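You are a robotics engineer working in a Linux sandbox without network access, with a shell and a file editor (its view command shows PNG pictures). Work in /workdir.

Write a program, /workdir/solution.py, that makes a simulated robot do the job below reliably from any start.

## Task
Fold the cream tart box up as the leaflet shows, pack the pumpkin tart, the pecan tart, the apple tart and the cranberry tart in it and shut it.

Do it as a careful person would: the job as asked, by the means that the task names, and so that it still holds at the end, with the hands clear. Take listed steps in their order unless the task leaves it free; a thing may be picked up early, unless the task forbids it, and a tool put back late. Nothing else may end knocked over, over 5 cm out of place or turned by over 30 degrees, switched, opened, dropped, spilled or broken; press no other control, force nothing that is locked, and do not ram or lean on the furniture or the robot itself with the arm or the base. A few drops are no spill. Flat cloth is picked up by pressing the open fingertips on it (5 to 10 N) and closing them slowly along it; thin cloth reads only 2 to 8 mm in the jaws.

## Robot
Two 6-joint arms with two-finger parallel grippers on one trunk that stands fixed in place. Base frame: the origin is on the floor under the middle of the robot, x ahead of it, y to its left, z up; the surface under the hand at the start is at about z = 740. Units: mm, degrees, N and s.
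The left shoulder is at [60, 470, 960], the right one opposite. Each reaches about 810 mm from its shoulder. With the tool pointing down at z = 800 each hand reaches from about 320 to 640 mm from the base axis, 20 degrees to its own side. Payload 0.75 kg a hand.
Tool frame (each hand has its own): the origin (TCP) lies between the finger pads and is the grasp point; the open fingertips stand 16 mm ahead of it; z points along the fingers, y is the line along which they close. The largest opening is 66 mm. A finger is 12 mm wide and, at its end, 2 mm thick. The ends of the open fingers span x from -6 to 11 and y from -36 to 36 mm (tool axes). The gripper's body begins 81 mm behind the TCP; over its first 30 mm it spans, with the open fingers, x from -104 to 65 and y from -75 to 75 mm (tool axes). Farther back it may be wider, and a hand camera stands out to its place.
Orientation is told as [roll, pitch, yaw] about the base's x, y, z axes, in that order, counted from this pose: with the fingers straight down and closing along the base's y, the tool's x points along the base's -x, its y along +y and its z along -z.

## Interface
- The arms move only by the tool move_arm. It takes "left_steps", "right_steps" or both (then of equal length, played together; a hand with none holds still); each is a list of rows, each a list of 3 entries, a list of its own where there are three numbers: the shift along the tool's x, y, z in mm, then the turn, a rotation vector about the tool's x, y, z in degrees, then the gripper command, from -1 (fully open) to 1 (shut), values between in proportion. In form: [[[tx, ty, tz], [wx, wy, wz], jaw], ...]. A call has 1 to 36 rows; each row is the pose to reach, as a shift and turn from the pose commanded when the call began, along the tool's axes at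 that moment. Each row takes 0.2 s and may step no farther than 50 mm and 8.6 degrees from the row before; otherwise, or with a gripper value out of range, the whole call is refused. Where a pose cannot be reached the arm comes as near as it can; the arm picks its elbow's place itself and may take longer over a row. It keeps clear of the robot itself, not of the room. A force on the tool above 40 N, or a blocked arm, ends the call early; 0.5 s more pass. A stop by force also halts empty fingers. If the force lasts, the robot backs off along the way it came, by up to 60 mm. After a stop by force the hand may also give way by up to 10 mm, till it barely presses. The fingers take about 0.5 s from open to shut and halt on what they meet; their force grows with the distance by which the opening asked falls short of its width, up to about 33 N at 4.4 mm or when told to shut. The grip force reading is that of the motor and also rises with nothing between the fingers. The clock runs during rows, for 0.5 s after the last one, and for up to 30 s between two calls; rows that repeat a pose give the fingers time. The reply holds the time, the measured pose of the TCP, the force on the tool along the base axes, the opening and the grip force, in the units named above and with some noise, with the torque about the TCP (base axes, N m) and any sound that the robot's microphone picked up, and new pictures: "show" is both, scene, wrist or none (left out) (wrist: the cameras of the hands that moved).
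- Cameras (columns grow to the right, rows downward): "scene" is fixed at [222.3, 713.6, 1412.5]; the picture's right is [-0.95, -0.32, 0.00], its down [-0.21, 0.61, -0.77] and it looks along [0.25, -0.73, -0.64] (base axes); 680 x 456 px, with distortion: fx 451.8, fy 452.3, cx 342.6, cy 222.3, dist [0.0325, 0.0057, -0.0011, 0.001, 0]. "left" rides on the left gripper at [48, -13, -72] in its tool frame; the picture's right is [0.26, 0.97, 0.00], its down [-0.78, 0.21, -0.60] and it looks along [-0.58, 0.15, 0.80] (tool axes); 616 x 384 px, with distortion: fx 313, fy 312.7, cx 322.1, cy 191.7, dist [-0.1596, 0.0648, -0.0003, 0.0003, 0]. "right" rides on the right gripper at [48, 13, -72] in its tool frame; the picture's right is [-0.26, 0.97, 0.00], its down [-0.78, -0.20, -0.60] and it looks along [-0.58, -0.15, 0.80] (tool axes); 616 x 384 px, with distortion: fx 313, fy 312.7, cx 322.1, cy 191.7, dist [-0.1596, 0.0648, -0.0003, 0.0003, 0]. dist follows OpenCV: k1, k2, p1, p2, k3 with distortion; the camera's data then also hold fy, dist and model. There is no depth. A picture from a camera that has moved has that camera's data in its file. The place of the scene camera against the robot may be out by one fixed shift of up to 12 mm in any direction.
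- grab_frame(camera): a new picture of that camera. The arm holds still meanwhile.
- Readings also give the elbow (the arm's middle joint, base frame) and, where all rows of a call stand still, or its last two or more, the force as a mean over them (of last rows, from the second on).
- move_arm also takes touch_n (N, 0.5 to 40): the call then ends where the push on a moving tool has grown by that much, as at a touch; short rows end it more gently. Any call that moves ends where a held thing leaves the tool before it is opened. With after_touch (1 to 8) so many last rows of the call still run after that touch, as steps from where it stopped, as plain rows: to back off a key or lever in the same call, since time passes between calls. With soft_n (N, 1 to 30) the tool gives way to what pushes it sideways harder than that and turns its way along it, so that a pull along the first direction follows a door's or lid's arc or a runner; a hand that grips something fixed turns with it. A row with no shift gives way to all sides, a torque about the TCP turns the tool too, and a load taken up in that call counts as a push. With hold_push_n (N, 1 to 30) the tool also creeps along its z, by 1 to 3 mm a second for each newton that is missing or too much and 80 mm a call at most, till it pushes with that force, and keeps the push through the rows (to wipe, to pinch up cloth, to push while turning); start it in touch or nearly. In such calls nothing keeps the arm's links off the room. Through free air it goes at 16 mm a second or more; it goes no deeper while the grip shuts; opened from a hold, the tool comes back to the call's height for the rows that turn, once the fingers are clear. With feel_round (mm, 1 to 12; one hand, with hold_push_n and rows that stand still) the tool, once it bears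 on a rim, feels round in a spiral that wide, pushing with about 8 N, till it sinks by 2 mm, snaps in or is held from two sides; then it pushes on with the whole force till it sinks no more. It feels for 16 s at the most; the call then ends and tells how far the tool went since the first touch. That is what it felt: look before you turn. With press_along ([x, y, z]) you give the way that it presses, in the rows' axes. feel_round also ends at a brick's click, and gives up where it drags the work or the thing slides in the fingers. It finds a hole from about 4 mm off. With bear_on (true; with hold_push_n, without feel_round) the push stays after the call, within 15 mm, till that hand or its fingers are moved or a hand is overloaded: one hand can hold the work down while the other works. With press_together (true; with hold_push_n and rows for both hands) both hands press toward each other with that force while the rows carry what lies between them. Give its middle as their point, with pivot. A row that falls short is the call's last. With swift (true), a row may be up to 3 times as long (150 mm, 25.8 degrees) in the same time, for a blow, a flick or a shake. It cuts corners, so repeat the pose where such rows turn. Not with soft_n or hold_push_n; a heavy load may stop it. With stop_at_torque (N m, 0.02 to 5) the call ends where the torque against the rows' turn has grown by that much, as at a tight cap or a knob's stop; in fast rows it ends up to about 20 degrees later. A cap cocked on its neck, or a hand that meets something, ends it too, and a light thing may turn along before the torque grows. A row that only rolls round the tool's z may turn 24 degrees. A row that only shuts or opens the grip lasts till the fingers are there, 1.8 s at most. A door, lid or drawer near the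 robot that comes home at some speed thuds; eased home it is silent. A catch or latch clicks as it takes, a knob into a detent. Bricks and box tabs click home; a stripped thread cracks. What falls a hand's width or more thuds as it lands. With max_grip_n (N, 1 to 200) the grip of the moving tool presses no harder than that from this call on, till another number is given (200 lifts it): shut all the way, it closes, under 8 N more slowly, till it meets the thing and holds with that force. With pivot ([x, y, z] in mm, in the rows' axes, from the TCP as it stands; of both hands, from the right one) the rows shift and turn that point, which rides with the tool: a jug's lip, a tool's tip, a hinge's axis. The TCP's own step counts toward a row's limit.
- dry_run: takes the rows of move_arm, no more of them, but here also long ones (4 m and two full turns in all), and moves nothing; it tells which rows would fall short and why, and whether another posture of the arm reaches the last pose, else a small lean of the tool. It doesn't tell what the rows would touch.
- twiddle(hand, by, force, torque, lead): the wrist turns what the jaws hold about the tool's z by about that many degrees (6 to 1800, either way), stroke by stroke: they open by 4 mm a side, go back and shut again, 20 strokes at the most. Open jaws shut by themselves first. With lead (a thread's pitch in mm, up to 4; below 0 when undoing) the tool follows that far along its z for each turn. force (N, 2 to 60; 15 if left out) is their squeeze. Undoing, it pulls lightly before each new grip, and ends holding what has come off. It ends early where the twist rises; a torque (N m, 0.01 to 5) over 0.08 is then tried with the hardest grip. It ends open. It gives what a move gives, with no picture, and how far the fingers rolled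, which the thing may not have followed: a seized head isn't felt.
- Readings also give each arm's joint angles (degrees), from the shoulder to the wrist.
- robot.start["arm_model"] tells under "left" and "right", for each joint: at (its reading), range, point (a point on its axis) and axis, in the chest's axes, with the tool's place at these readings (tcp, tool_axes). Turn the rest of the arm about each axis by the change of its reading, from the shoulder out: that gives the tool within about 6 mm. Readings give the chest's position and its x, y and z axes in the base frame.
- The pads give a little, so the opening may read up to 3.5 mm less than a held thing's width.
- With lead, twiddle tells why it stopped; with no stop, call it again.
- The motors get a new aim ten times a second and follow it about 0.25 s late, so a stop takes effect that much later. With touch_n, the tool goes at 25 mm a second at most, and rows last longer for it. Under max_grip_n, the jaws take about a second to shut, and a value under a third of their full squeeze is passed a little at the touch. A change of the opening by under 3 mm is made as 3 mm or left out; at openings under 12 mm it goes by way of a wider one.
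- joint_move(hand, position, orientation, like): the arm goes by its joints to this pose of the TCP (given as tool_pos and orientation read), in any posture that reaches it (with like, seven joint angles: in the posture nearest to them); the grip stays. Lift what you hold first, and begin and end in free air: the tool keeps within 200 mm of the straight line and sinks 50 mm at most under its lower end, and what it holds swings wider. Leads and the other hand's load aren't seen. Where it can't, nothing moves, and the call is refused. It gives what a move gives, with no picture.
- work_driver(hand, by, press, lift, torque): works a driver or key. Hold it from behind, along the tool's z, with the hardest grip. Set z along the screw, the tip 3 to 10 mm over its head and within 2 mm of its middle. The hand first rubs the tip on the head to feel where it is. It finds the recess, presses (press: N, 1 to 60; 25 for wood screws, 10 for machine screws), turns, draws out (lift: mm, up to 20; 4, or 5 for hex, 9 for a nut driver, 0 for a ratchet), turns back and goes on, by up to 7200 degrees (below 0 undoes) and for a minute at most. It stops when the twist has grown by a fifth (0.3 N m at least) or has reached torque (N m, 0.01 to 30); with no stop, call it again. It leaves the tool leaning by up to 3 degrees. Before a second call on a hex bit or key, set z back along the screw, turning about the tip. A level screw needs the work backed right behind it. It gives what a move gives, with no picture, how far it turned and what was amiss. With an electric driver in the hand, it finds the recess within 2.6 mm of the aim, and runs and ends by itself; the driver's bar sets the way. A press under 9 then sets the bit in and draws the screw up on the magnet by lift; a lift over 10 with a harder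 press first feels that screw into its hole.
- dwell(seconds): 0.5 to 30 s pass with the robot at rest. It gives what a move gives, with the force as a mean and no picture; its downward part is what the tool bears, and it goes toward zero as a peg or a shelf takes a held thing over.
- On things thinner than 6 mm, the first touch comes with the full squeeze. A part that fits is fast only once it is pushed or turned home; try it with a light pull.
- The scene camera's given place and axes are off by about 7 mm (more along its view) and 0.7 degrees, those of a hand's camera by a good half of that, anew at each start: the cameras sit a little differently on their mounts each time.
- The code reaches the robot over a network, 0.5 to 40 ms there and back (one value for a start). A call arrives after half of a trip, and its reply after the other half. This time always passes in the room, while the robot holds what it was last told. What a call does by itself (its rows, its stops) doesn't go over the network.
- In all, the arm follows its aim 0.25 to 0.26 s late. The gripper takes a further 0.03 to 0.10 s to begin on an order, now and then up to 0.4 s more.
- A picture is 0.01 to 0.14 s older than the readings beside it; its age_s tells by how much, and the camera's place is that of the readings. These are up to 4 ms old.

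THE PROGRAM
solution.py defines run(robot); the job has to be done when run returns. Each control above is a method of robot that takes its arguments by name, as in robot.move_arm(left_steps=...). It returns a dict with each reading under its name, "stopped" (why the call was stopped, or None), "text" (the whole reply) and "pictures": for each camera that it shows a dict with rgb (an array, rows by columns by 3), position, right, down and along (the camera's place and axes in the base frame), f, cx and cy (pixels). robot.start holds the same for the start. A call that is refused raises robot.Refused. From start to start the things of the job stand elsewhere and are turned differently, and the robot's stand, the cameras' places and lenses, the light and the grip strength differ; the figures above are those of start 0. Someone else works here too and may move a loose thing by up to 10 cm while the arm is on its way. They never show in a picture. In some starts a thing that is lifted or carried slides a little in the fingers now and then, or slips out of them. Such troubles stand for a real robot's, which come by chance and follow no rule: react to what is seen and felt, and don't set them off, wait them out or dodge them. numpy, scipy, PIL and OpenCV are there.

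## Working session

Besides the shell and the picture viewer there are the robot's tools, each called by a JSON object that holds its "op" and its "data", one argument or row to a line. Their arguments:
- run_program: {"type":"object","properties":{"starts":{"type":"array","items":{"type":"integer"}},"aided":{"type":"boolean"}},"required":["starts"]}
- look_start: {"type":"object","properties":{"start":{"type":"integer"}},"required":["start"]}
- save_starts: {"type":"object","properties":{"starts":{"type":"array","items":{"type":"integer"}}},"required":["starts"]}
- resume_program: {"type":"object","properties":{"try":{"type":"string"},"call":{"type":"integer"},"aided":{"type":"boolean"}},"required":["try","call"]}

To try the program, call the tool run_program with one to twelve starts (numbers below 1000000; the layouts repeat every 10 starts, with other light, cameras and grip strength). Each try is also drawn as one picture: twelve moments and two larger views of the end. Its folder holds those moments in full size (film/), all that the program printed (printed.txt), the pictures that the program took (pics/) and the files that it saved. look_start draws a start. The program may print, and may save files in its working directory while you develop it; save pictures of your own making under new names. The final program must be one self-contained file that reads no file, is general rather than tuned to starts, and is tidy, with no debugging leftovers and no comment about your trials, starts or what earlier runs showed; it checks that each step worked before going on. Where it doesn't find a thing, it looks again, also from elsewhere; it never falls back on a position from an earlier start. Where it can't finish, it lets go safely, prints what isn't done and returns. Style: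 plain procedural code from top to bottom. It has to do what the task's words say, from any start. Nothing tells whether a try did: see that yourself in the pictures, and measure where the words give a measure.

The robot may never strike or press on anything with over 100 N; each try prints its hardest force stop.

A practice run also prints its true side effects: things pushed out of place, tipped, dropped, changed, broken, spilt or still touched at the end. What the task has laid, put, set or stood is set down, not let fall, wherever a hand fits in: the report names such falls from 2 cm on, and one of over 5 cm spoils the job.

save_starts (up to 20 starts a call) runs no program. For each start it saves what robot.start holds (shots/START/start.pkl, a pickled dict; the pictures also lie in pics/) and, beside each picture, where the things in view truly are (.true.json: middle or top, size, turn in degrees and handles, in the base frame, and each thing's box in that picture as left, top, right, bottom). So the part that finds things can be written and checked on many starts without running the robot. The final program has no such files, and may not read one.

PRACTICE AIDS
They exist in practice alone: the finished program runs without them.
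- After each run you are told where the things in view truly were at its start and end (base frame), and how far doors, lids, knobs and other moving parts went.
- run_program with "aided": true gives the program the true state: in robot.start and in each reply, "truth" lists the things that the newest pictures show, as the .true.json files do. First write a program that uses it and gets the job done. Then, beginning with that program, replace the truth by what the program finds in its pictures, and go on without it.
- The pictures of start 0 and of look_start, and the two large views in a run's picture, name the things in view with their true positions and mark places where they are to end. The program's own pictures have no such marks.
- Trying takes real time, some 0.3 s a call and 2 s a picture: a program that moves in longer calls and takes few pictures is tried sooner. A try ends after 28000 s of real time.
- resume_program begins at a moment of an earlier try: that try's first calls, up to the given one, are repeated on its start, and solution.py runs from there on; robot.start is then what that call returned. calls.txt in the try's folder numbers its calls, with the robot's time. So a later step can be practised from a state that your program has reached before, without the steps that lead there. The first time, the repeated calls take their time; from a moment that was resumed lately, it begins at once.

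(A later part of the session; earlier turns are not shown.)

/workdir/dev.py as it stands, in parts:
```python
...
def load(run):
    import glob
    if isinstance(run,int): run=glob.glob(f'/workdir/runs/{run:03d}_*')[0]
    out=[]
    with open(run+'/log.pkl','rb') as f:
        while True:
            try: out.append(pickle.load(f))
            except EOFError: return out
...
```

```bash
cd /workdir && cat src/e_plan.py
```

```text
# ---------------------------------------------------------------- laying out a step in the box's frame

ENOUGH = 18.0               # room to spare beyond this counts no more
HOVER = 90.0                # height of the fingertips before and after a step


def shape(angles, changes=()):
    """The box with some hinges changed: where its panels are, and the blocks that they fill."""
    angles = {**angles, **dict(changes)}
    key = tuple(round(float(angles[name]), 1) for name in HINGES)
    if key not in job.cache:
        job.cache[key] = SimpleNamespace(angles=angles, places=folded(angles), blocks=dict(zip(PANELS, panel_blocks(angles))))
    return job.cache[key]


def hinge_frame(box, name):
    """A hinge's middle, the way out across it, its axis and the normal of the panel that bears it."""
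    panel = PANELS[name]
    R, t = box.places[panel.parent]
    return t + R @ panel.hinge, R @ panel.outward, R @ panel.axis, R[:, 2]


def astride(hinge, out, along, flip):
    """Axes of a hand that closes across a hinge and leans outward and along it; finger flip is the outer one."""
    _, outward, axis, normal = hinge
    return turn(axis, -out) @ turn(outward, along) @ tool_axes(-normal, flip * outward)


def standing(R, width, side, point):
    """The TCP's place when this fingertip stands on the point."""
    tips = finger_points(width, side)
    lowest = (tips[tips[:, 2] == 16] @ R[2]).min()
    return np.r_[(point - R @ fingertip(width, side))[:2], point[2] - lowest]


def touching(box, name, flat, R, width, side):
    """The TCP's place when this finger lies against a panel's outside, its tip over a point of the flat blank."""
    (Q, t), outline = box.places[name], PANELS[name].outline[:, :2]
    local = (finger_points(width, side) - fingertip(width, side)) @ R.T @ Q + [*flat, 0]
    over = ((local[:, :2] >= outline.min(0) - 0.5) & (local[:, :2] <= outline.max(0) + 0.5)).all(1)
    return t + Q @ [*flat, -CARD - local[over, 2].max(initial=0)] - R @ fingertip(width, side)


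def spot(p, R, width, box, touches=(), force=NO_FORCE):
    """A waypoint, with the box as it is then and the panels that the fingers may touch."""
    return p, R, width, force, box, touches


def raised(point, height=HOVER):
    p, R, width, _, box, touches = point
    return spot(p + Z * max(0, height - (p + 16 * R[:, 2])[2]), R, width, box, touches)


def slack(way):
    """The same waypoints without a push."""
    return [(p, R, width, NO_FORCE) for p, R, width, *_ in way]


def option(cost, way, **more):
    return SimpleNamespace(cost=cost, way=way, clear=None, **more)


def clearance(choice, things=()):
    """Room between the hand and the table and those parts of the box that it is not to touch."""
    if choice.clear is None:
        choice.clear = ENOUGH
        for p, R, width, _, box, touches in choice.way:
            body, fingers = HAND_POINTS @ R.T + p, finger_points(width)[::2] @ R.T + p
            apart = [b for name, b in box.blocks.items() if name not in touches and name != 'floor']
            choice.clear = min(choice.clear, body[:, 2].min(), distance(body, [*box.blocks.values(), *things]).min(),
                               3 * distance(fingers, [*apart, *things]).min())
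            if choice.clear < 0:
                break
    return choice.clear


def placed(way, pose=None):
    Q, t = frame(job.pose if pose is None else pose)
    return [(t + Q @ p, Q @ R, width, Q @ force) for p, R, width, force, *_ in way]


def go(hand, way, **options):
    move(hand, placed(way), **options)


def reach_room(hand, choices, poses, room, stride=1):
    """For each place of the box and each choice: the room to the arm's limits and to the things around."""
    keys = sorted({*range(0, len(choices[0].way), stride), 1, len(choices[0].way) - 2, len(choices[0].way) - 1})
    P, R, width = (np.array([[c.way[k][i] for k in keys] for c in choices]) for i in range(3))
    tips = P[:, :, None] + np.stack([16 * R[..., 2] + s * width[..., None] / 2 * R[..., 1] for s in (-1, 1)], 2)
    balls = np.concatenate([P[:, :, None] + HAND_BALLS[[0, 4, 7, 9, 10], :3] @ np.swapaxes(R, -1, -2), tips], 2)
    radii = np.r_[HAND_BALLS[[0, 4, 7, 9, 10], 3], 5, 5]
    rooms, postures = np.zeros((2, len(poses), len(choices)))
    for i, (Q, t) in enumerate(zip(*frame(poses))):
        q, free = inverse(hand, t + P @ Q.T, Q @ R)
        free = np.where(np.abs(np.diff(q, axis=2)).max((2, 3), initial=0) > 110, -99, free.min(2)) - [[0], [1]]
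        free, postures[i] = np.minimum(free.max(0), ENOUGH), np.minimum(free, ENOUGH - np.array([[0], [1]])).argmax(0)
        points = t + balls[free > 0] @ Q.T
        near = (distance(points, room) - radii).min((1, 2)) - 5
        borne = np.where(points[:, :, -2:, 2] < TABLE + 7, table_depth(points[:, :, -2:]), 99).min((1, 2))
        free[free > 0] = np.minimum(free[free > 0], np.minimum(near, borne))
        rooms[i] = free
    return rooms, postures.astype(int)


def swept(way):
    balls = [hand_balls(p, R, width) for p, R, width, *_ in way]
    return [np.concatenate(part) for part in zip(*balls)]


def hold_choices(spots, boxes):
    """Ways to press the shut fingers on the floor while the box goes through these shapes."""
    choices = []
    blocks = [b for box in boxes for name, b in box.blocks.items() if name != 'floor' and b[1][2] > 4]
    for (k, (x, y)), lean, roll in itertools.product(enumerate(spots), (12, 26, 40), (0, 90, 180, 270)):
        for heading in range(0, 360, 30):
            R = turn(Z, heading) @ turn(Y, lean) @ turn(Z, roll) @ DOWN
            down = spot(standing(R, 0, 0, np.array([x, y, 2 * CARD])), R, 0, boxes[0])
            choices.append(option(1.5 * k + lean / 15, [raised(down), down]))
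    middles, radii = (np.array(part) for part in zip(*[hand_balls(*c.way[1][:3]) for c in choices]))
    for choice, gap in zip(choices, (distance(middles, blocks) - radii).min(1)):
        choice.clear = min(2 * gap, ENOUGH)
    return [c for c in choices if c.clear > 0]


HOLDING = ((slice(None), slice(-1, None)), (slice(0, 1), slice(None)), (slice(-1, None), slice(None)))


def task(work, helps=(), hands=HANDS, things=(), together=HOLDING):
    """The choices for the working hand and for the one that helps, with the gaps between them.

    helps are choices or spots on the floor to hold; together pairs the parts of two ways that run at once.
    """
    work = [c for c in work if clearance(c, things) > 0]
    if not work:
        raise Trouble('the fingers have no room')
    boxes, gaps = list({id(point[4]): point[4] for point in work[0].way}.values()), 1e3
    if helps:
        helps = [c for c in (helps if hasattr(helps[0], 'way') else hold_choices(helps, boxes[::2] + boxes[-1:])) if clearance(c) > 0]
        if not helps:
            raise Trouble('the helping hand has no room')
        for mine, theirs in together:
            middles, radii = zip(*[swept(c.way[theirs]) for c in helps])
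            gaps = np.minimum(gaps, [ball_gap((np.array(middles), radii[0]), swept(c.way[mine])) for c in work])
    return SimpleNamespace(work=work, helps=helps, gaps=gaps, boxes=boxes, hands=hands)


def standing_room(boxes, poses, room):
    """Room between the box and the things around it, and how far it is from hanging over the table's edge."""
    Q, t = frame(poses)
    points = np.vstack([t0 + np.linspace(panel.outline, np.roll(panel.outline, -1, 0), 4, endpoint=False).reshape(-1, 3) @ R.T
                        for box in boxes for (R, t0), panel in zip(box.places.values(), PANELS.values())])
    _, kept = np.unique(np.round(points / 14), axis=0, return_index=True)
    return np.minimum(distance(t[:, None] + points[kept] @ np.swapaxes(Q, 1, 2), room).min(1), table_depth(t) - 65)


def rate(plan, poses, stride=1):
    """For each place of the box the score of each hand's choices: room to spare, less their cost."""
    scores = {}
    for hand in plan.hands:
        room, posture = reach_room(hand, plan.work, poses, job.room, stride)
        room = np.minimum(room, [c.clear for c in plan.work])
        score = np.where(room > 0, room - [c.cost for c in plan.work], -99)[..., None]
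        help_posture = None
        if plan.helps:
            live = (room > 0).any(1)
            helped, help_posture = np.zeros((2, len(poses), len(plan.helps)), int)
            if live.any():
                helped[live], help_posture[live] = reach_room(OTHER[hand], plan.helps, poses[live], job.room, stride)
            helped = np.minimum(helped, [c.clear for c in plan.helps]).astype(np.float32)
            pair = np.minimum(helped[:, None], (plan.gaps - 2).astype(np.float32))
            extra = np.where(pair > 0, (pair - ENOUGH) / 2 - np.float32([c.cost for c in plan.helps]), -99)
            score = score + (extra if stride == 1 else extra.max(2, keepdims=True))
        scores[hand] = (score, posture, help_posture)
    return scores


def joints_along(hand, way, posture):
    return inverse(hand, *(np.array(part) for part in list(zip(*placed(way)))[:2]))[0][posture]


def choose(plan):
    """The hand, its way and the helping hand's way that suit the box's present place best; ways that failed count less."""
    ranked = []
    for hand, (score, posture, help_posture) in rate(plan, job.pose[None]).items():
        for R in (R for by, R in job.tried if by == hand):
            score = score - [[4 * np.allclose(c.way[1][1], R, atol=0.05)] for c in plan.work]
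        for k in np.argsort(-score[0], axis=None)[:60]:
            i, j = np.unravel_index(k, score[0].shape)
            if score[0, i, j] > -40:
                ranked.append((score[0, i, j], hand, i, j, posture[0, i], plan.helps and help_posture[0, j]))
    for _, hand, i, j, posture, help_posture in sorted(ranked, key=lambda r: -r[0]):
        work, other = plan.work[i], OTHER[hand]
        chosen = SimpleNamespace(**vars(work), hand=hand, posture=posture, help=None, help_posture=help_posture)
        if not plan.helps:
            return chosen
        chosen.help = plan.helps[j].way
        mine = arm_balls(hand, joints_along(hand, work.way, posture), 0)
        theirs = arm_balls(other, joints_along(other, chosen.help, help_posture)[-1], 0)
        if min(ball_gap((mine[0][:, -5:], mine[1][-5:]), theirs).min(), ball_gap(mine, (theirs[0][-5:], theirs[1][-5:])).min()) > 10:
            return chosen
    raise Trouble('no hand reaches')


def hover(hand, way, posture):
    travel(hand, joints_along(hand, way[:1], posture)[0])


def get_ready(chosen):
    """Bring the working hand over its start and have the other one hold the box down."""
    hand, other = chosen.hand, OTHER[chosen.hand]
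    if chosen.help is None:
        park(other)
    hover(hand, chosen.way, chosen.posture)
    views = []
    if chosen.help:
        job.holder = hand
        hover(other, chosen.help, chosen.help_posture)
        job.holder = other
        views = glance(other)
        p, R, *_ = chosen.help[-1]
        go(other, [chosen.help[0], (p + 15 * Z, R, 0, NO_FORCE)], step=30)
        go(other, [(p + 2 * Z, R, 0, NO_FORCE), (p, R, 0, -25 * Z)], step=8, rest=1, newtons=7)
    glance(hand, views)
    grip(hand, chosen.way[0][2])


def lift_off(hand, height=HOVER, back=0.0):
    """Ease the push, draw the fingers back and raise them, leaning toward the shoulder if the arm is too short."""
    a = arm[hand]
    if a.force.any():
        move(hand, [(None, None, None, NO_FORCE)], newtons=13)
    p = a.p - back * a.R[:, 2]
    up = max(0, TABLE + height - (p + 16 * a.R[:, 2])[2] + abs(a.R[2, 1]) * a.width / 4)
    tops = [p + up * (Z + k * unit((SHOULDER[hand] - p) * [1, 1, 0])) for k in (0, 0.2, 0.4, 0.7, 1)]
    top = next((top for top in tops if nearest_joints(hand, top, a.R, a.q)[1] > 0), tops[0])
    move(hand, [(p,), (top,)], step=30)


def let_go():
    if job.holder:
        lift_off(job.holder)
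    job.holder = None
```

```bash
cd /workdir && cat > t47.py <<'E'
import dev,numpy as np,sys,glob
f=lambda v:' '.join('%.0f'%x for x in v)
for pre in sys.argv[1:]:
  for run in sorted(glob.glob(f'runs/{pre}*')):
    L=dev.load(run); prev={}
    for d in L:
        r=d['r']; kw=d.get('kw') or {}; h=kw.get('hand') or ('left' if 'left_steps' in kw else 'right' if 'right_steps' in kw else None)
        if not h or 'left_force' not in r: continue
        if r.get('stopped'):
            print(run[5:],d['n'],d['tag'],h,len(kw.get(h+'_steps',[])),'F before',f(prev.get(h,[0])),'after',f(r[h+'_force']),'w %.0f'%r[h+'_opening'],{k:v for k,v in kw.items() if 'steps' not in k and k not in('show','hand','position','orientation','like')},r['stopped'][:70])
        prev[h]=r[h+'_force']
E
python t47.py 090 089 | cut -c1-220; grep -h "Trying" runs/090*/out.txt | cut -c1-110 | sort | uniq -c
```

```text
090_start60 113 s0 left 3 F before -2 -1 18 after -1 1 3 w 66 {'max_grip_n': 200} stopped in row 3 (left hand): the force on the tool passed its limit a
090_start61 113 s0 left 3 F before -3 0 20 after -2 1 0 w 44 {'max_grip_n': 200} stopped in row 2 (left hand): the held thing left the tool; the comman
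090_start61 192 s2 left 3 F before 6 1 19 after -2 2 1 w 44 {'max_grip_n': 200} stopped in row 2 (left hand): the held thing left the tool; the comman
090_start61 401 s10 left 3 F before -2 -6 19 after 1 -1 -1 w 44 {'max_grip_n': 200} stopped in row 2 (left hand): the held thing left the tool; the comman
090_start62 371 s10 left 3 F before -2 -5 20 after 0 0 1 w 44 {'max_grip_n': 200} stopped in row 2 (left hand): the held thing left the tool; the comman
090_start63 147 s2 left 13 F before 2 -1 19 after -1 -0 -0 w 48 {} stopped in row 13 (left hand): the force on the tool passed its limit 
090_start64 579 s12 right 2 F before -4 -2 4 after -1 -2 3 w 20 {} stopped in row 2 (right hand): the held thing left the tool; the comma
090_start65 508 s10 left 14 F before -1 1 20 after -2 2 -0 w 39 {} stopped in row 13 (left hand): the force on the tool passed its limit 
090_start66 496 s10 left 16 F before 2 -2 22 after -2 1 4 w 44 {} stopped in row 13 (left hand): the force on the tool passed its limit 
090_start68 578 s12 right 3 F before -5 -9 23 after 1 3 2 w 28 {} stopped in row 3 (right hand): the held thing left the tool; the comma
090_start69 440 s12 right 3 F before 1 -1 2 after -1 -3 1 w 23 {} stopped in row 3 (left hand): the force on the tool passed its limit a
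090_start73 416 s12 right 3 F before 1 -2 2 after -1 -2 1 w 23 {} stopped in row 2 (left hand): the force on the tool passed its limit a
089_start40 447 s10 right 2 F before -3 -4 13 after -1 -2 3 w 35 {} stopped in row 2 (right hand): the held thing left the tool; the comma
089_start40 450 s10 right 4 F before -1 -2 3 after -1 -2 1 w 30 {} stopped in row 4 (right hand): the held thing left the tool; the comma
089_start40 453 s10 right 4 F before -1 -2 1 after -1 0 -0 w 22 {} stopped in row 4 (right hand): the held thing left the tool; the comma
089_start41 491 s10 right 2 F before -2 -0 5 after -1 -1 -2 w 20 {} stopped in row 2 (right hand): the held thing left the tool; the comma
089_start44 178 s2 left 3 F before 4 1 18 after -2 1 2 w 44 {'max_grip_n': 200} stopped in row 2 (left hand): the held thing left the tool; the comman
089_start44 380 s8 left 17 F before -3 4 20 after 0 1 5 w 43 {} stopped in row 15 (left hand): the force on the tool passed its limit 
089_start45 524 s10 right 3 F before -4 -5 16 after -0 -2 1 w 30 {} stopped in row 3 (right hand): the held thing left the tool; the comma
089_start46 423 s8 left 3 F before 2 -7 18 after 0 -0 1 w 44 {'max_grip_n': 200} stopped in row 2 (left hand): the held thing left the tool; the comman
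089_start46 518 s10 right 3 F before -3 -2 10 after 1 2 1 w 30 {} stopped in row 3 (right hand): the held thing left the tool; the comma
089_start46 521 s10 right 4 F before 1 2 1 after 0 2 2 w 20 {} stopped in row 4 (right hand): the held thing left the tool; the comma
089_start47 112 s0 left 3 F before -2 0 18 after -0 1 0 w 44 {'max_grip_n': 200} stopped in row 2 (left hand): the held thing left the tool; the comman
089_start48 183 s2 left 13 F before -0 -0 24 after 2 -2 -0 w 49 {} stopped in row 12 (left hand): the force on the tool passed its limit 
089_start56 502 s10 right 3 F before -2 -2 8 after 1 2 0 w 29 {} stopped in row 3 (right hand): the held thing left the tool; the comma
089_start56 505 s10 right 3 F before 1 2 0 after -0 1 -0 w 20 {} stopped in row 3 (right hand): the held thing left the tool; the comma
089_start58 520 s8 left 3 F before 2 -6 18 after -0 0 3 w 44 {'max_grip_n': 200} stopped in row 2 (left hand): the held thing left the tool; the comman
089_start58 647 s10 right 3 F before -2 -0 9 after 1 2 2 w 30 {} stopped in row 3 (right hand): the held thing left the tool; the comma
089_start58 790 s10 right 2 F before -1 -0 4 after 1 1 1 w 34 {} stopped in row 2 (right hand): the held thing left the tool; the comma
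      1 Trying to fold the left lid wing: it found no way there; nothing moved.
      1 Trying to fold the lid flap: the box is not where it was.
      2 Trying to lift the inner wall: the left arm was stopped: stopped in row 13 (left hand): the force on the tool 
      1 Trying to lift the left side: the left arm was stopped: stopped in row 3 (left hand): the force on the tool pa
      1 Trying to lift the right side: the left arm was stopped: stopped in row 13 (left hand): the force on the tool 
      1 Trying to pack the apple tart: the apple tart is not where it was.
      1 Trying to pack the pumpkin tart: no hand reaches the apple tart.
      2 Trying to pack the pumpkin tart: the pumpkin tart is not where it was.
      1 Trying to roll the inner wall in and lock it: the right arm was stopped: stopped in row 2 (left hand): the for
      1 Trying to roll the inner wall in and lock it: the right arm was stopped: stopped in row 3 (left hand): the for
      2 Trying to shut the lid: the lid jams.
```

```bash
cd /workdir && sed -n '/^def take_up/,$p' src/a_arm.py | head -260
```

```text
def take_up(hand):
    """Go on from where the arm really is."""
    a = arm[hand]
    a.q, a.slide, a.force = joints(hand), np.zeros(6), NO_FORCE
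    a.p, a.R = measured(hand)
    a.sent = motor_pose(hand, a.q, a.slide)


def keep(reply):
    job.reply = reply
    job.clicks += sum(line.count('click') for line in reply['text'].lower().split('\n') if 'heard' in line)
    return reply


def wait(seconds):
    keep(job.robot.dwell(seconds=seconds))


def opening(hand):
    return job.reply[hand + '_opening']


def move(hand, way, step=25.0, degrees=6.0, rest=0, newtons=4.0, gliding=False, **options):
    """Move through waypoints (place, axes, opening, force); what is left out or None stays as it is."""
    a, rows = arm[hand], []
    last = (a.p, a.R, a.width, a.force)
    for point in way:
        point = [old if new is None else np.asarray(new, float) for new, old in zip((*point, None, None, None), last)]
        twist = spin_of(last[1].T @ point[1])
        count = max(1, int(np.ceil(max(np.linalg.norm(point[0] - last[0]) / step, np.linalg.norm(twist) / degrees,
                                       np.linalg.norm(point[3] - last[3]) / newtons) - 1e-6)))
        for t in np.arange(1, count + 1) / count:
            p, _, width, force = (old + t * (new - old) for new, old in zip(point, last))
            rows.append((p, last[1] @ spin(twist * t), float(width), force))
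        last = point
    rows += rows[-1:] * rest
    states, q, slide = [], a.q, a.slide
    wound = q + COMPLIANCE * push_torque(hand, q, a.force)
    for p, R, width, force in rows:
        before, (q, room) = q, nearest_joints(hand, p, R, q)
        if (room < -3 and abs(q[4]) > 12) or np.abs(q - before).max() > 60:
            raise Trouble(f'the {hand} arm does not reach')
        push = push_torque(hand, q, force)
        slide = np.clip(slide + (q + COMPLIANCE * push - wound) / 0.12, -1, 1)
        slide = np.where((np.abs(push) > 1.5) & (force[2] < -10) & (not gliding), np.sign(push), slide)
        wound = q + COMPLIANCE * push
        states.append(dict(p=p, R=R, width=width, force=force, q=q, slide=slide, sent=motor_pose(hand, q, slide, force)))
    play(hand, states, **options)


def play(hand, states, **options):
    """Send the motors through these states, with rows in between where a step would be too long."""
    a = arm[hand]
    while states:
        (p0, R0), rows = a.sent, []
        while len(rows) < min(36, len(states)):
            (p, R), state = states[len(rows) - 1]['sent'] if rows else a.sent, states[len(rows)]
            by, twist = state['sent'][0] - p, spin_of(R.T @ state['sent'][1])
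            if np.linalg.norm(by) > 45 or np.linalg.norm(twist) > 8:
                states.insert(len(rows), {**state, 'sent': (p + by / 2, R @ spin(twist / 2))})
            else:
                rows.append([((p + by - p0) @ R0).tolist(), spin_of(R0.T @ state['sent'][1]).tolist(),
                             float(np.clip(1 - 2 * state['width'] / OPEN, -1, 1))])
        reply, done = keep(job.robot.move_arm(**{hand + '_steps': rows}, **options)), len(rows)
        vars(a).update(states[done - 1])
        if reply['stopped'] or 'out of reach' in reply['text']:
            held = dict(vars(arm[OTHER[hand]]))
            for each in HANDS if reply['stopped'] else [hand]:
                take_up(each)
            if 'held thing left' not in (reply['stopped'] or ''):
                raise Trouble(f'the {hand} arm was stopped: {reply["stopped"]}')
            if held['force'].any():
                play(OTHER[hand], [held])
            done = int(re.search(r'row (\d+)', reply['stopped']).group(1))
        states = states[done:]


def grip(hand, width, rest=0, **options):
    move(hand, [(None, None, width)], rest=rest, **options)


def shift(hand, by, **options):
    move(hand, [(arm[hand].p + by,)], **options)


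def swing(hand, q):
    """Go to these joint angles by one joint move."""
    a = arm[hand]
    slide = np.sign(q - joints(hand))
    p, R = motor_pose(hand, q, slide)
    reply = keep(job.robot.joint_move(
        hand=hand, position=p.tolist(), like=np.insert(q - a.offset, 2, 0).tolist(),
        orientation=Rotation.from_matrix(R @ DOWN).as_euler('xyz', degrees=True).tolist()))
    if reply['stopped'] or np.abs(joints(hand) - q).max() > 6:
        for each in HANDS if reply['stopped'] else [hand]:
            take_up(each)
        raise Trouble(f'the {hand} arm did not get there: {reply["stopped"]}')
    a.sent, a.q, a.slide, a.force = (p, R), q, slide, NO_FORCE
    a.p, a.R = tool_pose(hand, q)


# ---------------------------------------------------------------- the hand's shape and free air

HAND_BLOCKS = (((-20, -76, -97), (20, 76, -71)), ((-32, -36, -200), (32, 36, -95)),
               ((-112, -22, -135), (-20, 22, -88)), ((20, -35, -100), (65, 35, -68)))
HAND_BALLS = np.array([(0, y, -84, 24) for y in (-58, -29, 0, 29, 58)] + [(0, 0, z, 43) for z in (-118, -158, -198)]
                      + [(-48, 0, -112, 32), (-88, 0, -112, 32), (44, -14, -84, 27), (44, 14, -84, 27)], float)
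FINGER_BALLS = np.array([(2, 2, 9, 8), (2, 5, -6, 12), (1, 8, -26, 17), (0, 10, -52, 19)], float)


def crust(low, high):
    grid = [np.linspace(a, b, int(np.ceil((b - a) / 22)) + 1) for a, b in zip(low, high)]
    points = np.stack(np.meshgrid(*grid), -1).reshape(-1, 3)
    return points[((points == low) | (points == high)).sum(1) >= 2]


HAND_POINTS = np.vstack([crust(*b) for b in HAND_BLOCKS])


def finger_points(width, side=0):
    """Points on the edges of one finger (side 1 or -1) or of both (0)."""
    if not side:
        return np.vstack([finger_points(width, 1), finger_points(width, -1)])
    depth = np.array([0, 1, 2, 3, 4, 5.5, 7, 8.5, 10, 12, 14, 16, 18, 20, 23, 25, 28, 31, 34, 37, 40, 45, 50, 60, 72, 85])
    taper = np.minimum(depth, 45)
    return np.vstack([np.column_stack([x, side * (width / 2 + y), 16 - depth])
                      for x in (-3 - 0.31 * taper, 8 + 0.22 * taper) for y in (0 * taper, 2 + 0.38 * taper)])


def fingertip(width, side):
    return np.array([2.5, side * width / 2, 16])


def hand_balls(p, R, width):
    """Middles and radii of balls that fill the hand."""
    finger = FINGER_BALLS + [0, width / 2, 0, 0]
    balls = np.vstack([HAND_BALLS, finger, finger * [1, -1, 1, 1]])
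    return p[..., None, :] + balls[:, :3] @ np.swapaxes(R, -1, -2), balls[:, 3]


def arm_balls(hand, q, width):
    _, elbow, wrist, R = chain(hand, q)
    middles, radii = hand_balls(wrist + R[..., 2] * HAND, R, width)
    forearm = np.stack([wrist + t * (elbow - wrist) for t in (0.2, 0.4, 0.6, 0.8, 1)], -2)
    return np.concatenate([middles, forearm], -2) + arm[hand].shift, np.r_[radii, [42] * 5]


def ball_gap(balls, others):
    """Least gap between each set of balls and one other set."""
    (a, ra), (b, rb) = balls, others
    squared = (a ** 2).sum(-1)[..., None] + (b ** 2).sum(-1) - 2 * a @ b.T
    return (np.sqrt(np.maximum(squared, 0)) - ra[:, None] - rb).min((-1, -2))


def air(hand, q, other=True):
    """Gap between the arm at these joint angles and everything else."""
    middles, radii = balls = arm_balls(hand, q, arm[hand].width)
    gap = (np.minimum(distance(middles, job.room + box_blocks()), middles[..., 2] - TABLE) - radii).min(-1)
    if other:
        gap = np.minimum(gap, ball_gap(balls, arm_balls(OTHER[hand], joints(OTHER[hand]), arm[OTHER[hand]].width)))
    return gap


def between(q0, q1, count=21):
    return np.linspace(q0, q1, count, axis=-2)


def route(hand, goal):
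    """Joint angles to go through so that the arm gets to the goal through free air, or None."""
    start = joints(hand)
    need = min(30, air(hand, start) - 2, air(hand, goal) - 2)
    if air(hand, goal) < 5:
        return None
    if air(hand, between(start, goal)).min() >= need:
        return [goal]
    random = np.random.default_rng(0)
    for spread in (0.5, 1, 2):
        noise = random.normal(size=(150, 6)) * [15, 12, 15, 30, 25, 30] * spread - [0, 8, 0, 0, 0, 0]
        for first, second in ((0.5, 0.5), (0, 1)):
            stops = [np.clip(start + t * (goal - start) + noise, JOINT_LOW + 8, JOINT_HIGH - 8) for t in (first, second)]
            legs = [between(a, b, 13) for a, b in zip([start] + stops, stops + [goal])]
            fine = air(hand, np.concatenate(legs, -2)).min(-1) >= need
            fine &= np.all([(np.abs(q[:, 4]) > 15) & (q[:, 2] > 25) for q in stops], 0)
            if fine.any():
                k = np.where(fine, np.abs(noise).sum(1), np.inf).argmin()
                return [q[k] for q in stops[:1 + (first != second)]] + [goal]
    return None


def parked(hand):
    s = -MIRROR[hand]
    return inverse(hand, np.array([330, s * 340, 1020.0]), tool_axes([0.3, -0.2 * s, -1], [0.5 * s, 1, 0]))[0][0]


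def travel(hand, goal):
    """Go to these joint angles through free air; the other arm gives way unless it holds the box."""
    other = OTHER[hand]
    stops = route(hand, goal)
    if job.holder != other and (stops is None or len(stops) > 2):
        for q in route(other, parked(other)) or []:
            fly(other, q)
        stops = route(hand, goal)
    if stops is None:
        raise Trouble(f'no free way for the {hand} arm')
    for q in stops:
        fly(hand, q)


def fly(hand, q):
    """A joint move, in two parts where the tool would swing wide or low."""
    path = between(joints(hand), q)
    p = forward(hand, path)[0]
    if np.linalg.norm(p - np.linspace(p[0], p[-1], len(p)), axis=1).max() > 150 or p[:, 2].min() < p[[0, -1], 2].min() - 35:
        middle = path[7:14]
        fly(hand, middle[np.abs(middle[:, 4]).clip(0, 30).argmax()])
        fly(hand, q)
    else:
        swing(hand, q)
```

```bash
cd /workdir && cat src/i_place.py && sed -n '/^def allot_slots/,$p' src/g_pack.py
```

```text
# ---------------------------------------------------------------- sliding the box to where the hands reach

PLACES = lattice(np.arange(300, 521, 20), np.arange(-100, 221, 25), np.arange(-30, 71, 12))


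def suits(plan, poses):
    """How well each of these places of the box suits a step."""
    score = 2 * standing_room(plan.boxes, poses, job.room) - 20
    live = score > -18
    if live.any():
        score[live] = np.minimum(score[live], np.max([s[0].max((1, 2)) for s in rate(plan, poses[live], 3).values()], 0))
    return np.where(live, score, -99)


def standing_walls():
    return [name for name in SIDES + ('front wall',) * bool(job.locked) if 65 < job.angles[name] < 110]


def best_places(steps):
    """Places for the box, best first, that suit as many of the coming steps as can be done without moving it again."""
    places = PLACES if standing_walls() else lattice(np.arange(300, 521, 10), np.arange(-100, 221, 15), job.pose[2:])
    worst, total = np.zeros((2, len(places)))
    for k, step in enumerate(steps):
        loss = (step.scores() if places is PLACES else suits(step.nominal(), places)) - step.scores().max()
        if k and np.minimum(worst, loss).max() < -4 and not step.follows:
            break
        worst, total = np.minimum(worst, loss), total + loss
    way = np.abs(places - job.pose) @ [1 / 100, 1 / 100, 1 / 20]
    return places[np.argsort(-(worst + total / 4 - way))[:12]]


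def drag_path(goal):
    """Places that the box can slide through to the goal without touching anything, or None."""
    boxes = [shape(job.angles)]
    need = min(8, standing_room(boxes, job.pose[None], job.room)[0] - 0.5)
    detours = lattice((0, -40, 40, -80), (0, -40, 40, 80), (0, -15, 15))
    for detour in detours[np.argsort(np.abs(detours).sum(1))]:
        middle = (job.pose + goal) / 2 + detour
        path = np.vstack([np.linspace(job.pose, middle, 9)[:-1], np.linspace(middle, goal, 9)])
        if standing_room(boxes, path, job.room).min() >= need:
            return path
    return None


def follow(choices, path):
    """The hand and the choice with which it goes farthest along the path, and the places that it gets through."""
    choices, found = task(choices).work, []
    for hand in HANDS:
        room, posture = reach_room(hand, choices, path, job.room)
        room = np.minimum.accumulate(np.where(posture == posture[0], np.minimum(room, [c.clear for c in choices]), -1))
        found += [((r > 3).sum(), r[r > 3].min(initial=ENOUGH) - c.cost, hand, c.way, k) for c, r, k in zip(choices, room.T, posture[0])]
    count, _, hand, way, posture = max(found, key=lambda f: f[:2])
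    if count < 3:
        raise Trouble('no hand can move the box')
    get_ready(SimpleNamespace(hand=hand, way=way, posture=posture, help=None))
    return hand, way, np.vstack([job.pose, path[1:count]])


def drag(path):
    """Press the fingertips on the floor of the flat blank and slide it along the path."""
    box, choices = shape(job.angles), []
    for heading, lean in itertools.product(range(0, 360, 20), (0, 15, -15, 30, -30)):
        R = turn(Z, heading) @ turn(Y, lean) @ DOWN
        down = spot(standing(R, OPEN, 0, 2 * CARD * Z), R, OPEN, box)
        choices.append(option(abs(lean) / 6, [raised(down), down]))
    hand, way, path = follow(choices, path)
    p, R, *_ = way[-1]
    go(hand, [(p + 15 * Z, R, OPEN, NO_FORCE)], step=30)
    go(hand, [(p + 2 * Z, R, OPEN, NO_FORCE), (p, R, OPEN, -22 * Z)], step=8, rest=1, newtons=7)
    pulls = 6 * unit(np.diff(path, axis=0) * [1, 1, 0] + 1e-6) - 22 * Z
    move(hand, [(*placed(way[-1:], pose)[0][:3], pull) for pose, pull in zip(path[1:], pulls)], step=10, gliding=True)
    job.pose = path[-1]
    lift_off(hand)


def carry(path):
    """Take a standing wall by its faces and draw the box along the path."""
    box, choices = shape(job.angles), []
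    for name, offset, slant, flip in itertools.product(standing_walls(), (0, -35, 35), LEANS, FLIPS):
        panel, (Q, t) = PANELS[name], box.places[name]
        R, tip = Q @ tool_axes(turn(Z, slant) @ -panel.outward, flip * Z), panel.hinge + 32 * panel.outward + offset * panel.axis
        down = spot(t + Q @ tip - R @ fingertip(0, 0) + 3 * Y * (name == 'front wall'), R, 26, box, family(name))
        choices.append(option(abs(slant) / 6 + abs(offset) / 20, [raised(down), down]))
    hand, way, path = follow(choices, path)
    go(hand, way[-1:], step=14)
    grip(hand, 0, rest=1, max_grip_n=200)
    if not 1 < opening(hand) < 14:
        raise Trouble('the fingers missed the wall')
    lifted = [(way[-1][0] + 2 * Z, way[-1][1], 0, NO_FORCE)]
    move(hand, [placed(lifted, pose)[0] for pose in path], step=12, degrees=3)
    job.pose = path[-1]
    shift(hand, -2 * Z, rest=1)
    grip(hand, 26, rest=1)
    lift_off(hand)


def expect(step, angles):
    """Lay a step out for a box that comes to it with these angles; both results are worked out when first asked for."""
    step.before = dict(angles)
    step.nominal = functools.cache(lambda: step.plan(step.before, step.name, step.top))
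    step.scores = functools.cache(lambda: suits(step.nominal(), PLACES))


def make_room(steps):
    """Slide the box elsewhere if the first of these steps, with those that must follow it there, cannot well be done where it is."""
    group = steps[:1] + list(itertools.takewhile(lambda step: step.follows, steps[1:]))
    for tolerance in (6, 9, 12):
        for step in group:
            expect(step, job.angles)
        if all(suits(step.nominal(), job.pose[None])[0] > step.scores().max() - tolerance for step in group):
            return
        path = next((path for path in map(drag_path, best_places(steps)) if path is not None), None)
        if path is None or np.abs(path[-1] - path[0]).max() < 4:
            return
        (carry if standing_walls() else drag)(path)
        look(wide=True)
def allot_slots():
    """The tarts that are farthest away need the most lean, so they get the slots that are farthest from the arm."""
    shoulder = SHOULDER[nearest_hand(at_height(job.board[:2], 0))]
    job.slots = dict(zip(sorted(FILLINGS, key=lambda kind: -np.linalg.norm(job.tarts[kind] - shoulder)), SLOTS))


def plan_put(angles, kind, _):
    _, hand, take, _ = takes(kind, SimpleNamespace(blocks={}))[0]
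    earlier = [job.slots[name] for name in itertools.takewhile(kind.__ne__, FILLINGS)]
    return task(grasp_choices(shape(angles), job.slots[kind], {take.lean, -take.lean}, 58), hands=(hand,), things=tart_blocks(earlier))


def carry_way(hand, take, put, posture, others):
    """The way from the tart's place to its slot, no higher than need be, or None if the arm cannot follow it."""
    (p0, R0, _, _, box, _), p1 = take.way[-1], put.way[-1][0]
    blocks, way = [*box.blocks.values(), *tart_blocks(others)], []
    turned, count = (put.heading - take.heading + 180) % 360 - 180, int(np.linalg.norm(p1 - p0) / 20) + 3
    for t in np.linspace(0, 1, count):
        p, R = (p0 + t * (p1 - p0)) * [1, 1, 0], turn(Z, t * turned) @ R0
        points = np.vstack([HAND_POINTS @ R.T, finger_points(50)[::2] @ R.T, R @ [2.5, 0, 11] + 30 * RING - (HALF_TART + 1) * Z])
        height = next((z for z in range(44, 200, 4) if distance(points + p + z * Z, blocks).min() > 9), 200)
        way.append([p + height * Z, R, 0, NO_FORCE])
    heights = np.pad([p[2] for p, *_ in way], 1, 'edge')
    for k, point in enumerate(way):
        point[0][2] = heights[k:k + 3].max()
    q, room = inverse(hand, *(np.array(part) for part in list(zip(*placed(way + [put.way[-1]])))[:2]))
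    return way if room[posture].min() > 2 and np.abs(np.diff(q[posture], axis=0)).max() < 30 else None


def plan_carry(kind):
    """How to take a tart and where and how to put it: the hand keeps its lean, so that the tart stays level."""
    others = [in_frame(job.pose, middle) for name, middle in job.tarts.items() if name != kind]
    free = [slot for slot in SLOTS if all(np.linalg.norm((slot - other)[:2]) > 53 for other in others)]
    options, pairs = takes(kind, shape(job.angles)), []
    for slot in free:
        for hand in {hand for _, hand, *_ in options}:
            leans = {take.lean for _, by, take, _ in options if by == hand}
            puts = [c for c in grasp_choices(shape(job.angles), slot, leans, 58) if clearance(c, tart_blocks(others)) > 0]
            rooms = reach_room(hand, puts, job.pose[None], job.room)[0][0] if puts else []
            pairs += [(min(room, put.clear) + score - 20 * (slot != job.slots[kind]).any() - abs((put.heading - take.heading + 180) % 360 - 180) / 25, hand, take, put, posture)
                      for put, room in zip(puts, rooms) if room > 0 for score, by, take, posture in options if by == hand and take.lean == put.lean]
    for _, hand, take, put, posture in sorted(pairs, key=lambda pair: -pair[0])[:40]:
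        way = carry_way(hand, take, put, posture, others)
        if way:
            return SimpleNamespace(hand=hand, posture=posture, take=take.way, way=way, put=put.way)
    raise Trouble(f'no way into the box for the {kind} tart')


def pack(kind):
    """Carry one tart from where it stands to a free slot."""
    plan = plan_carry(kind)
    hand = plan.hand
    park(OTHER[hand])
    hover(hand, plan.take, plan.posture)
    go(hand, plan.take[:2], step=20)
    if not rim_shows(still_photo(hand), job.tarts[kind]) and np.abs(job.doubted - job.tarts[kind]).max() > 3:
        job.doubted = job.tarts[kind]
        raise Trouble(f'the {kind} tart is not where it was')
    go(hand, plan.take[1:], step=8, rest=1)
    grip(hand, 0, rest=1, max_grip_n=4)
    try:
        held = opening(hand)
        if not 38 < held < 58:
            raise Trouble(f'the fingers missed the {kind} tart')
        for way, step in ((plan.way[:1], 12), (plan.way[1:], 25), ([(plan.put[-1][0] + 8 * Z, plan.put[-1][1], 0, NO_FORCE)], 10)):
            go(hand, way, step=step)
            if opening(hand) < held - 8:
                job.tarts[kind] = arm[hand].p
                raise Trouble(f'the {kind} tart slipped out of the fingers')
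        shift(hand, -8.5 * Z, step=4, rest=1)
        job.tarts[kind] = at_height((arm[hand].p + arm[hand].R @ [2.5, 0, 11])[:2], SLOTS[0, 2])
    finally:
        grip(hand, 58, rest=2, max_grip_n=200)
    go(hand, plan.put[-2::-1], step=12)
```

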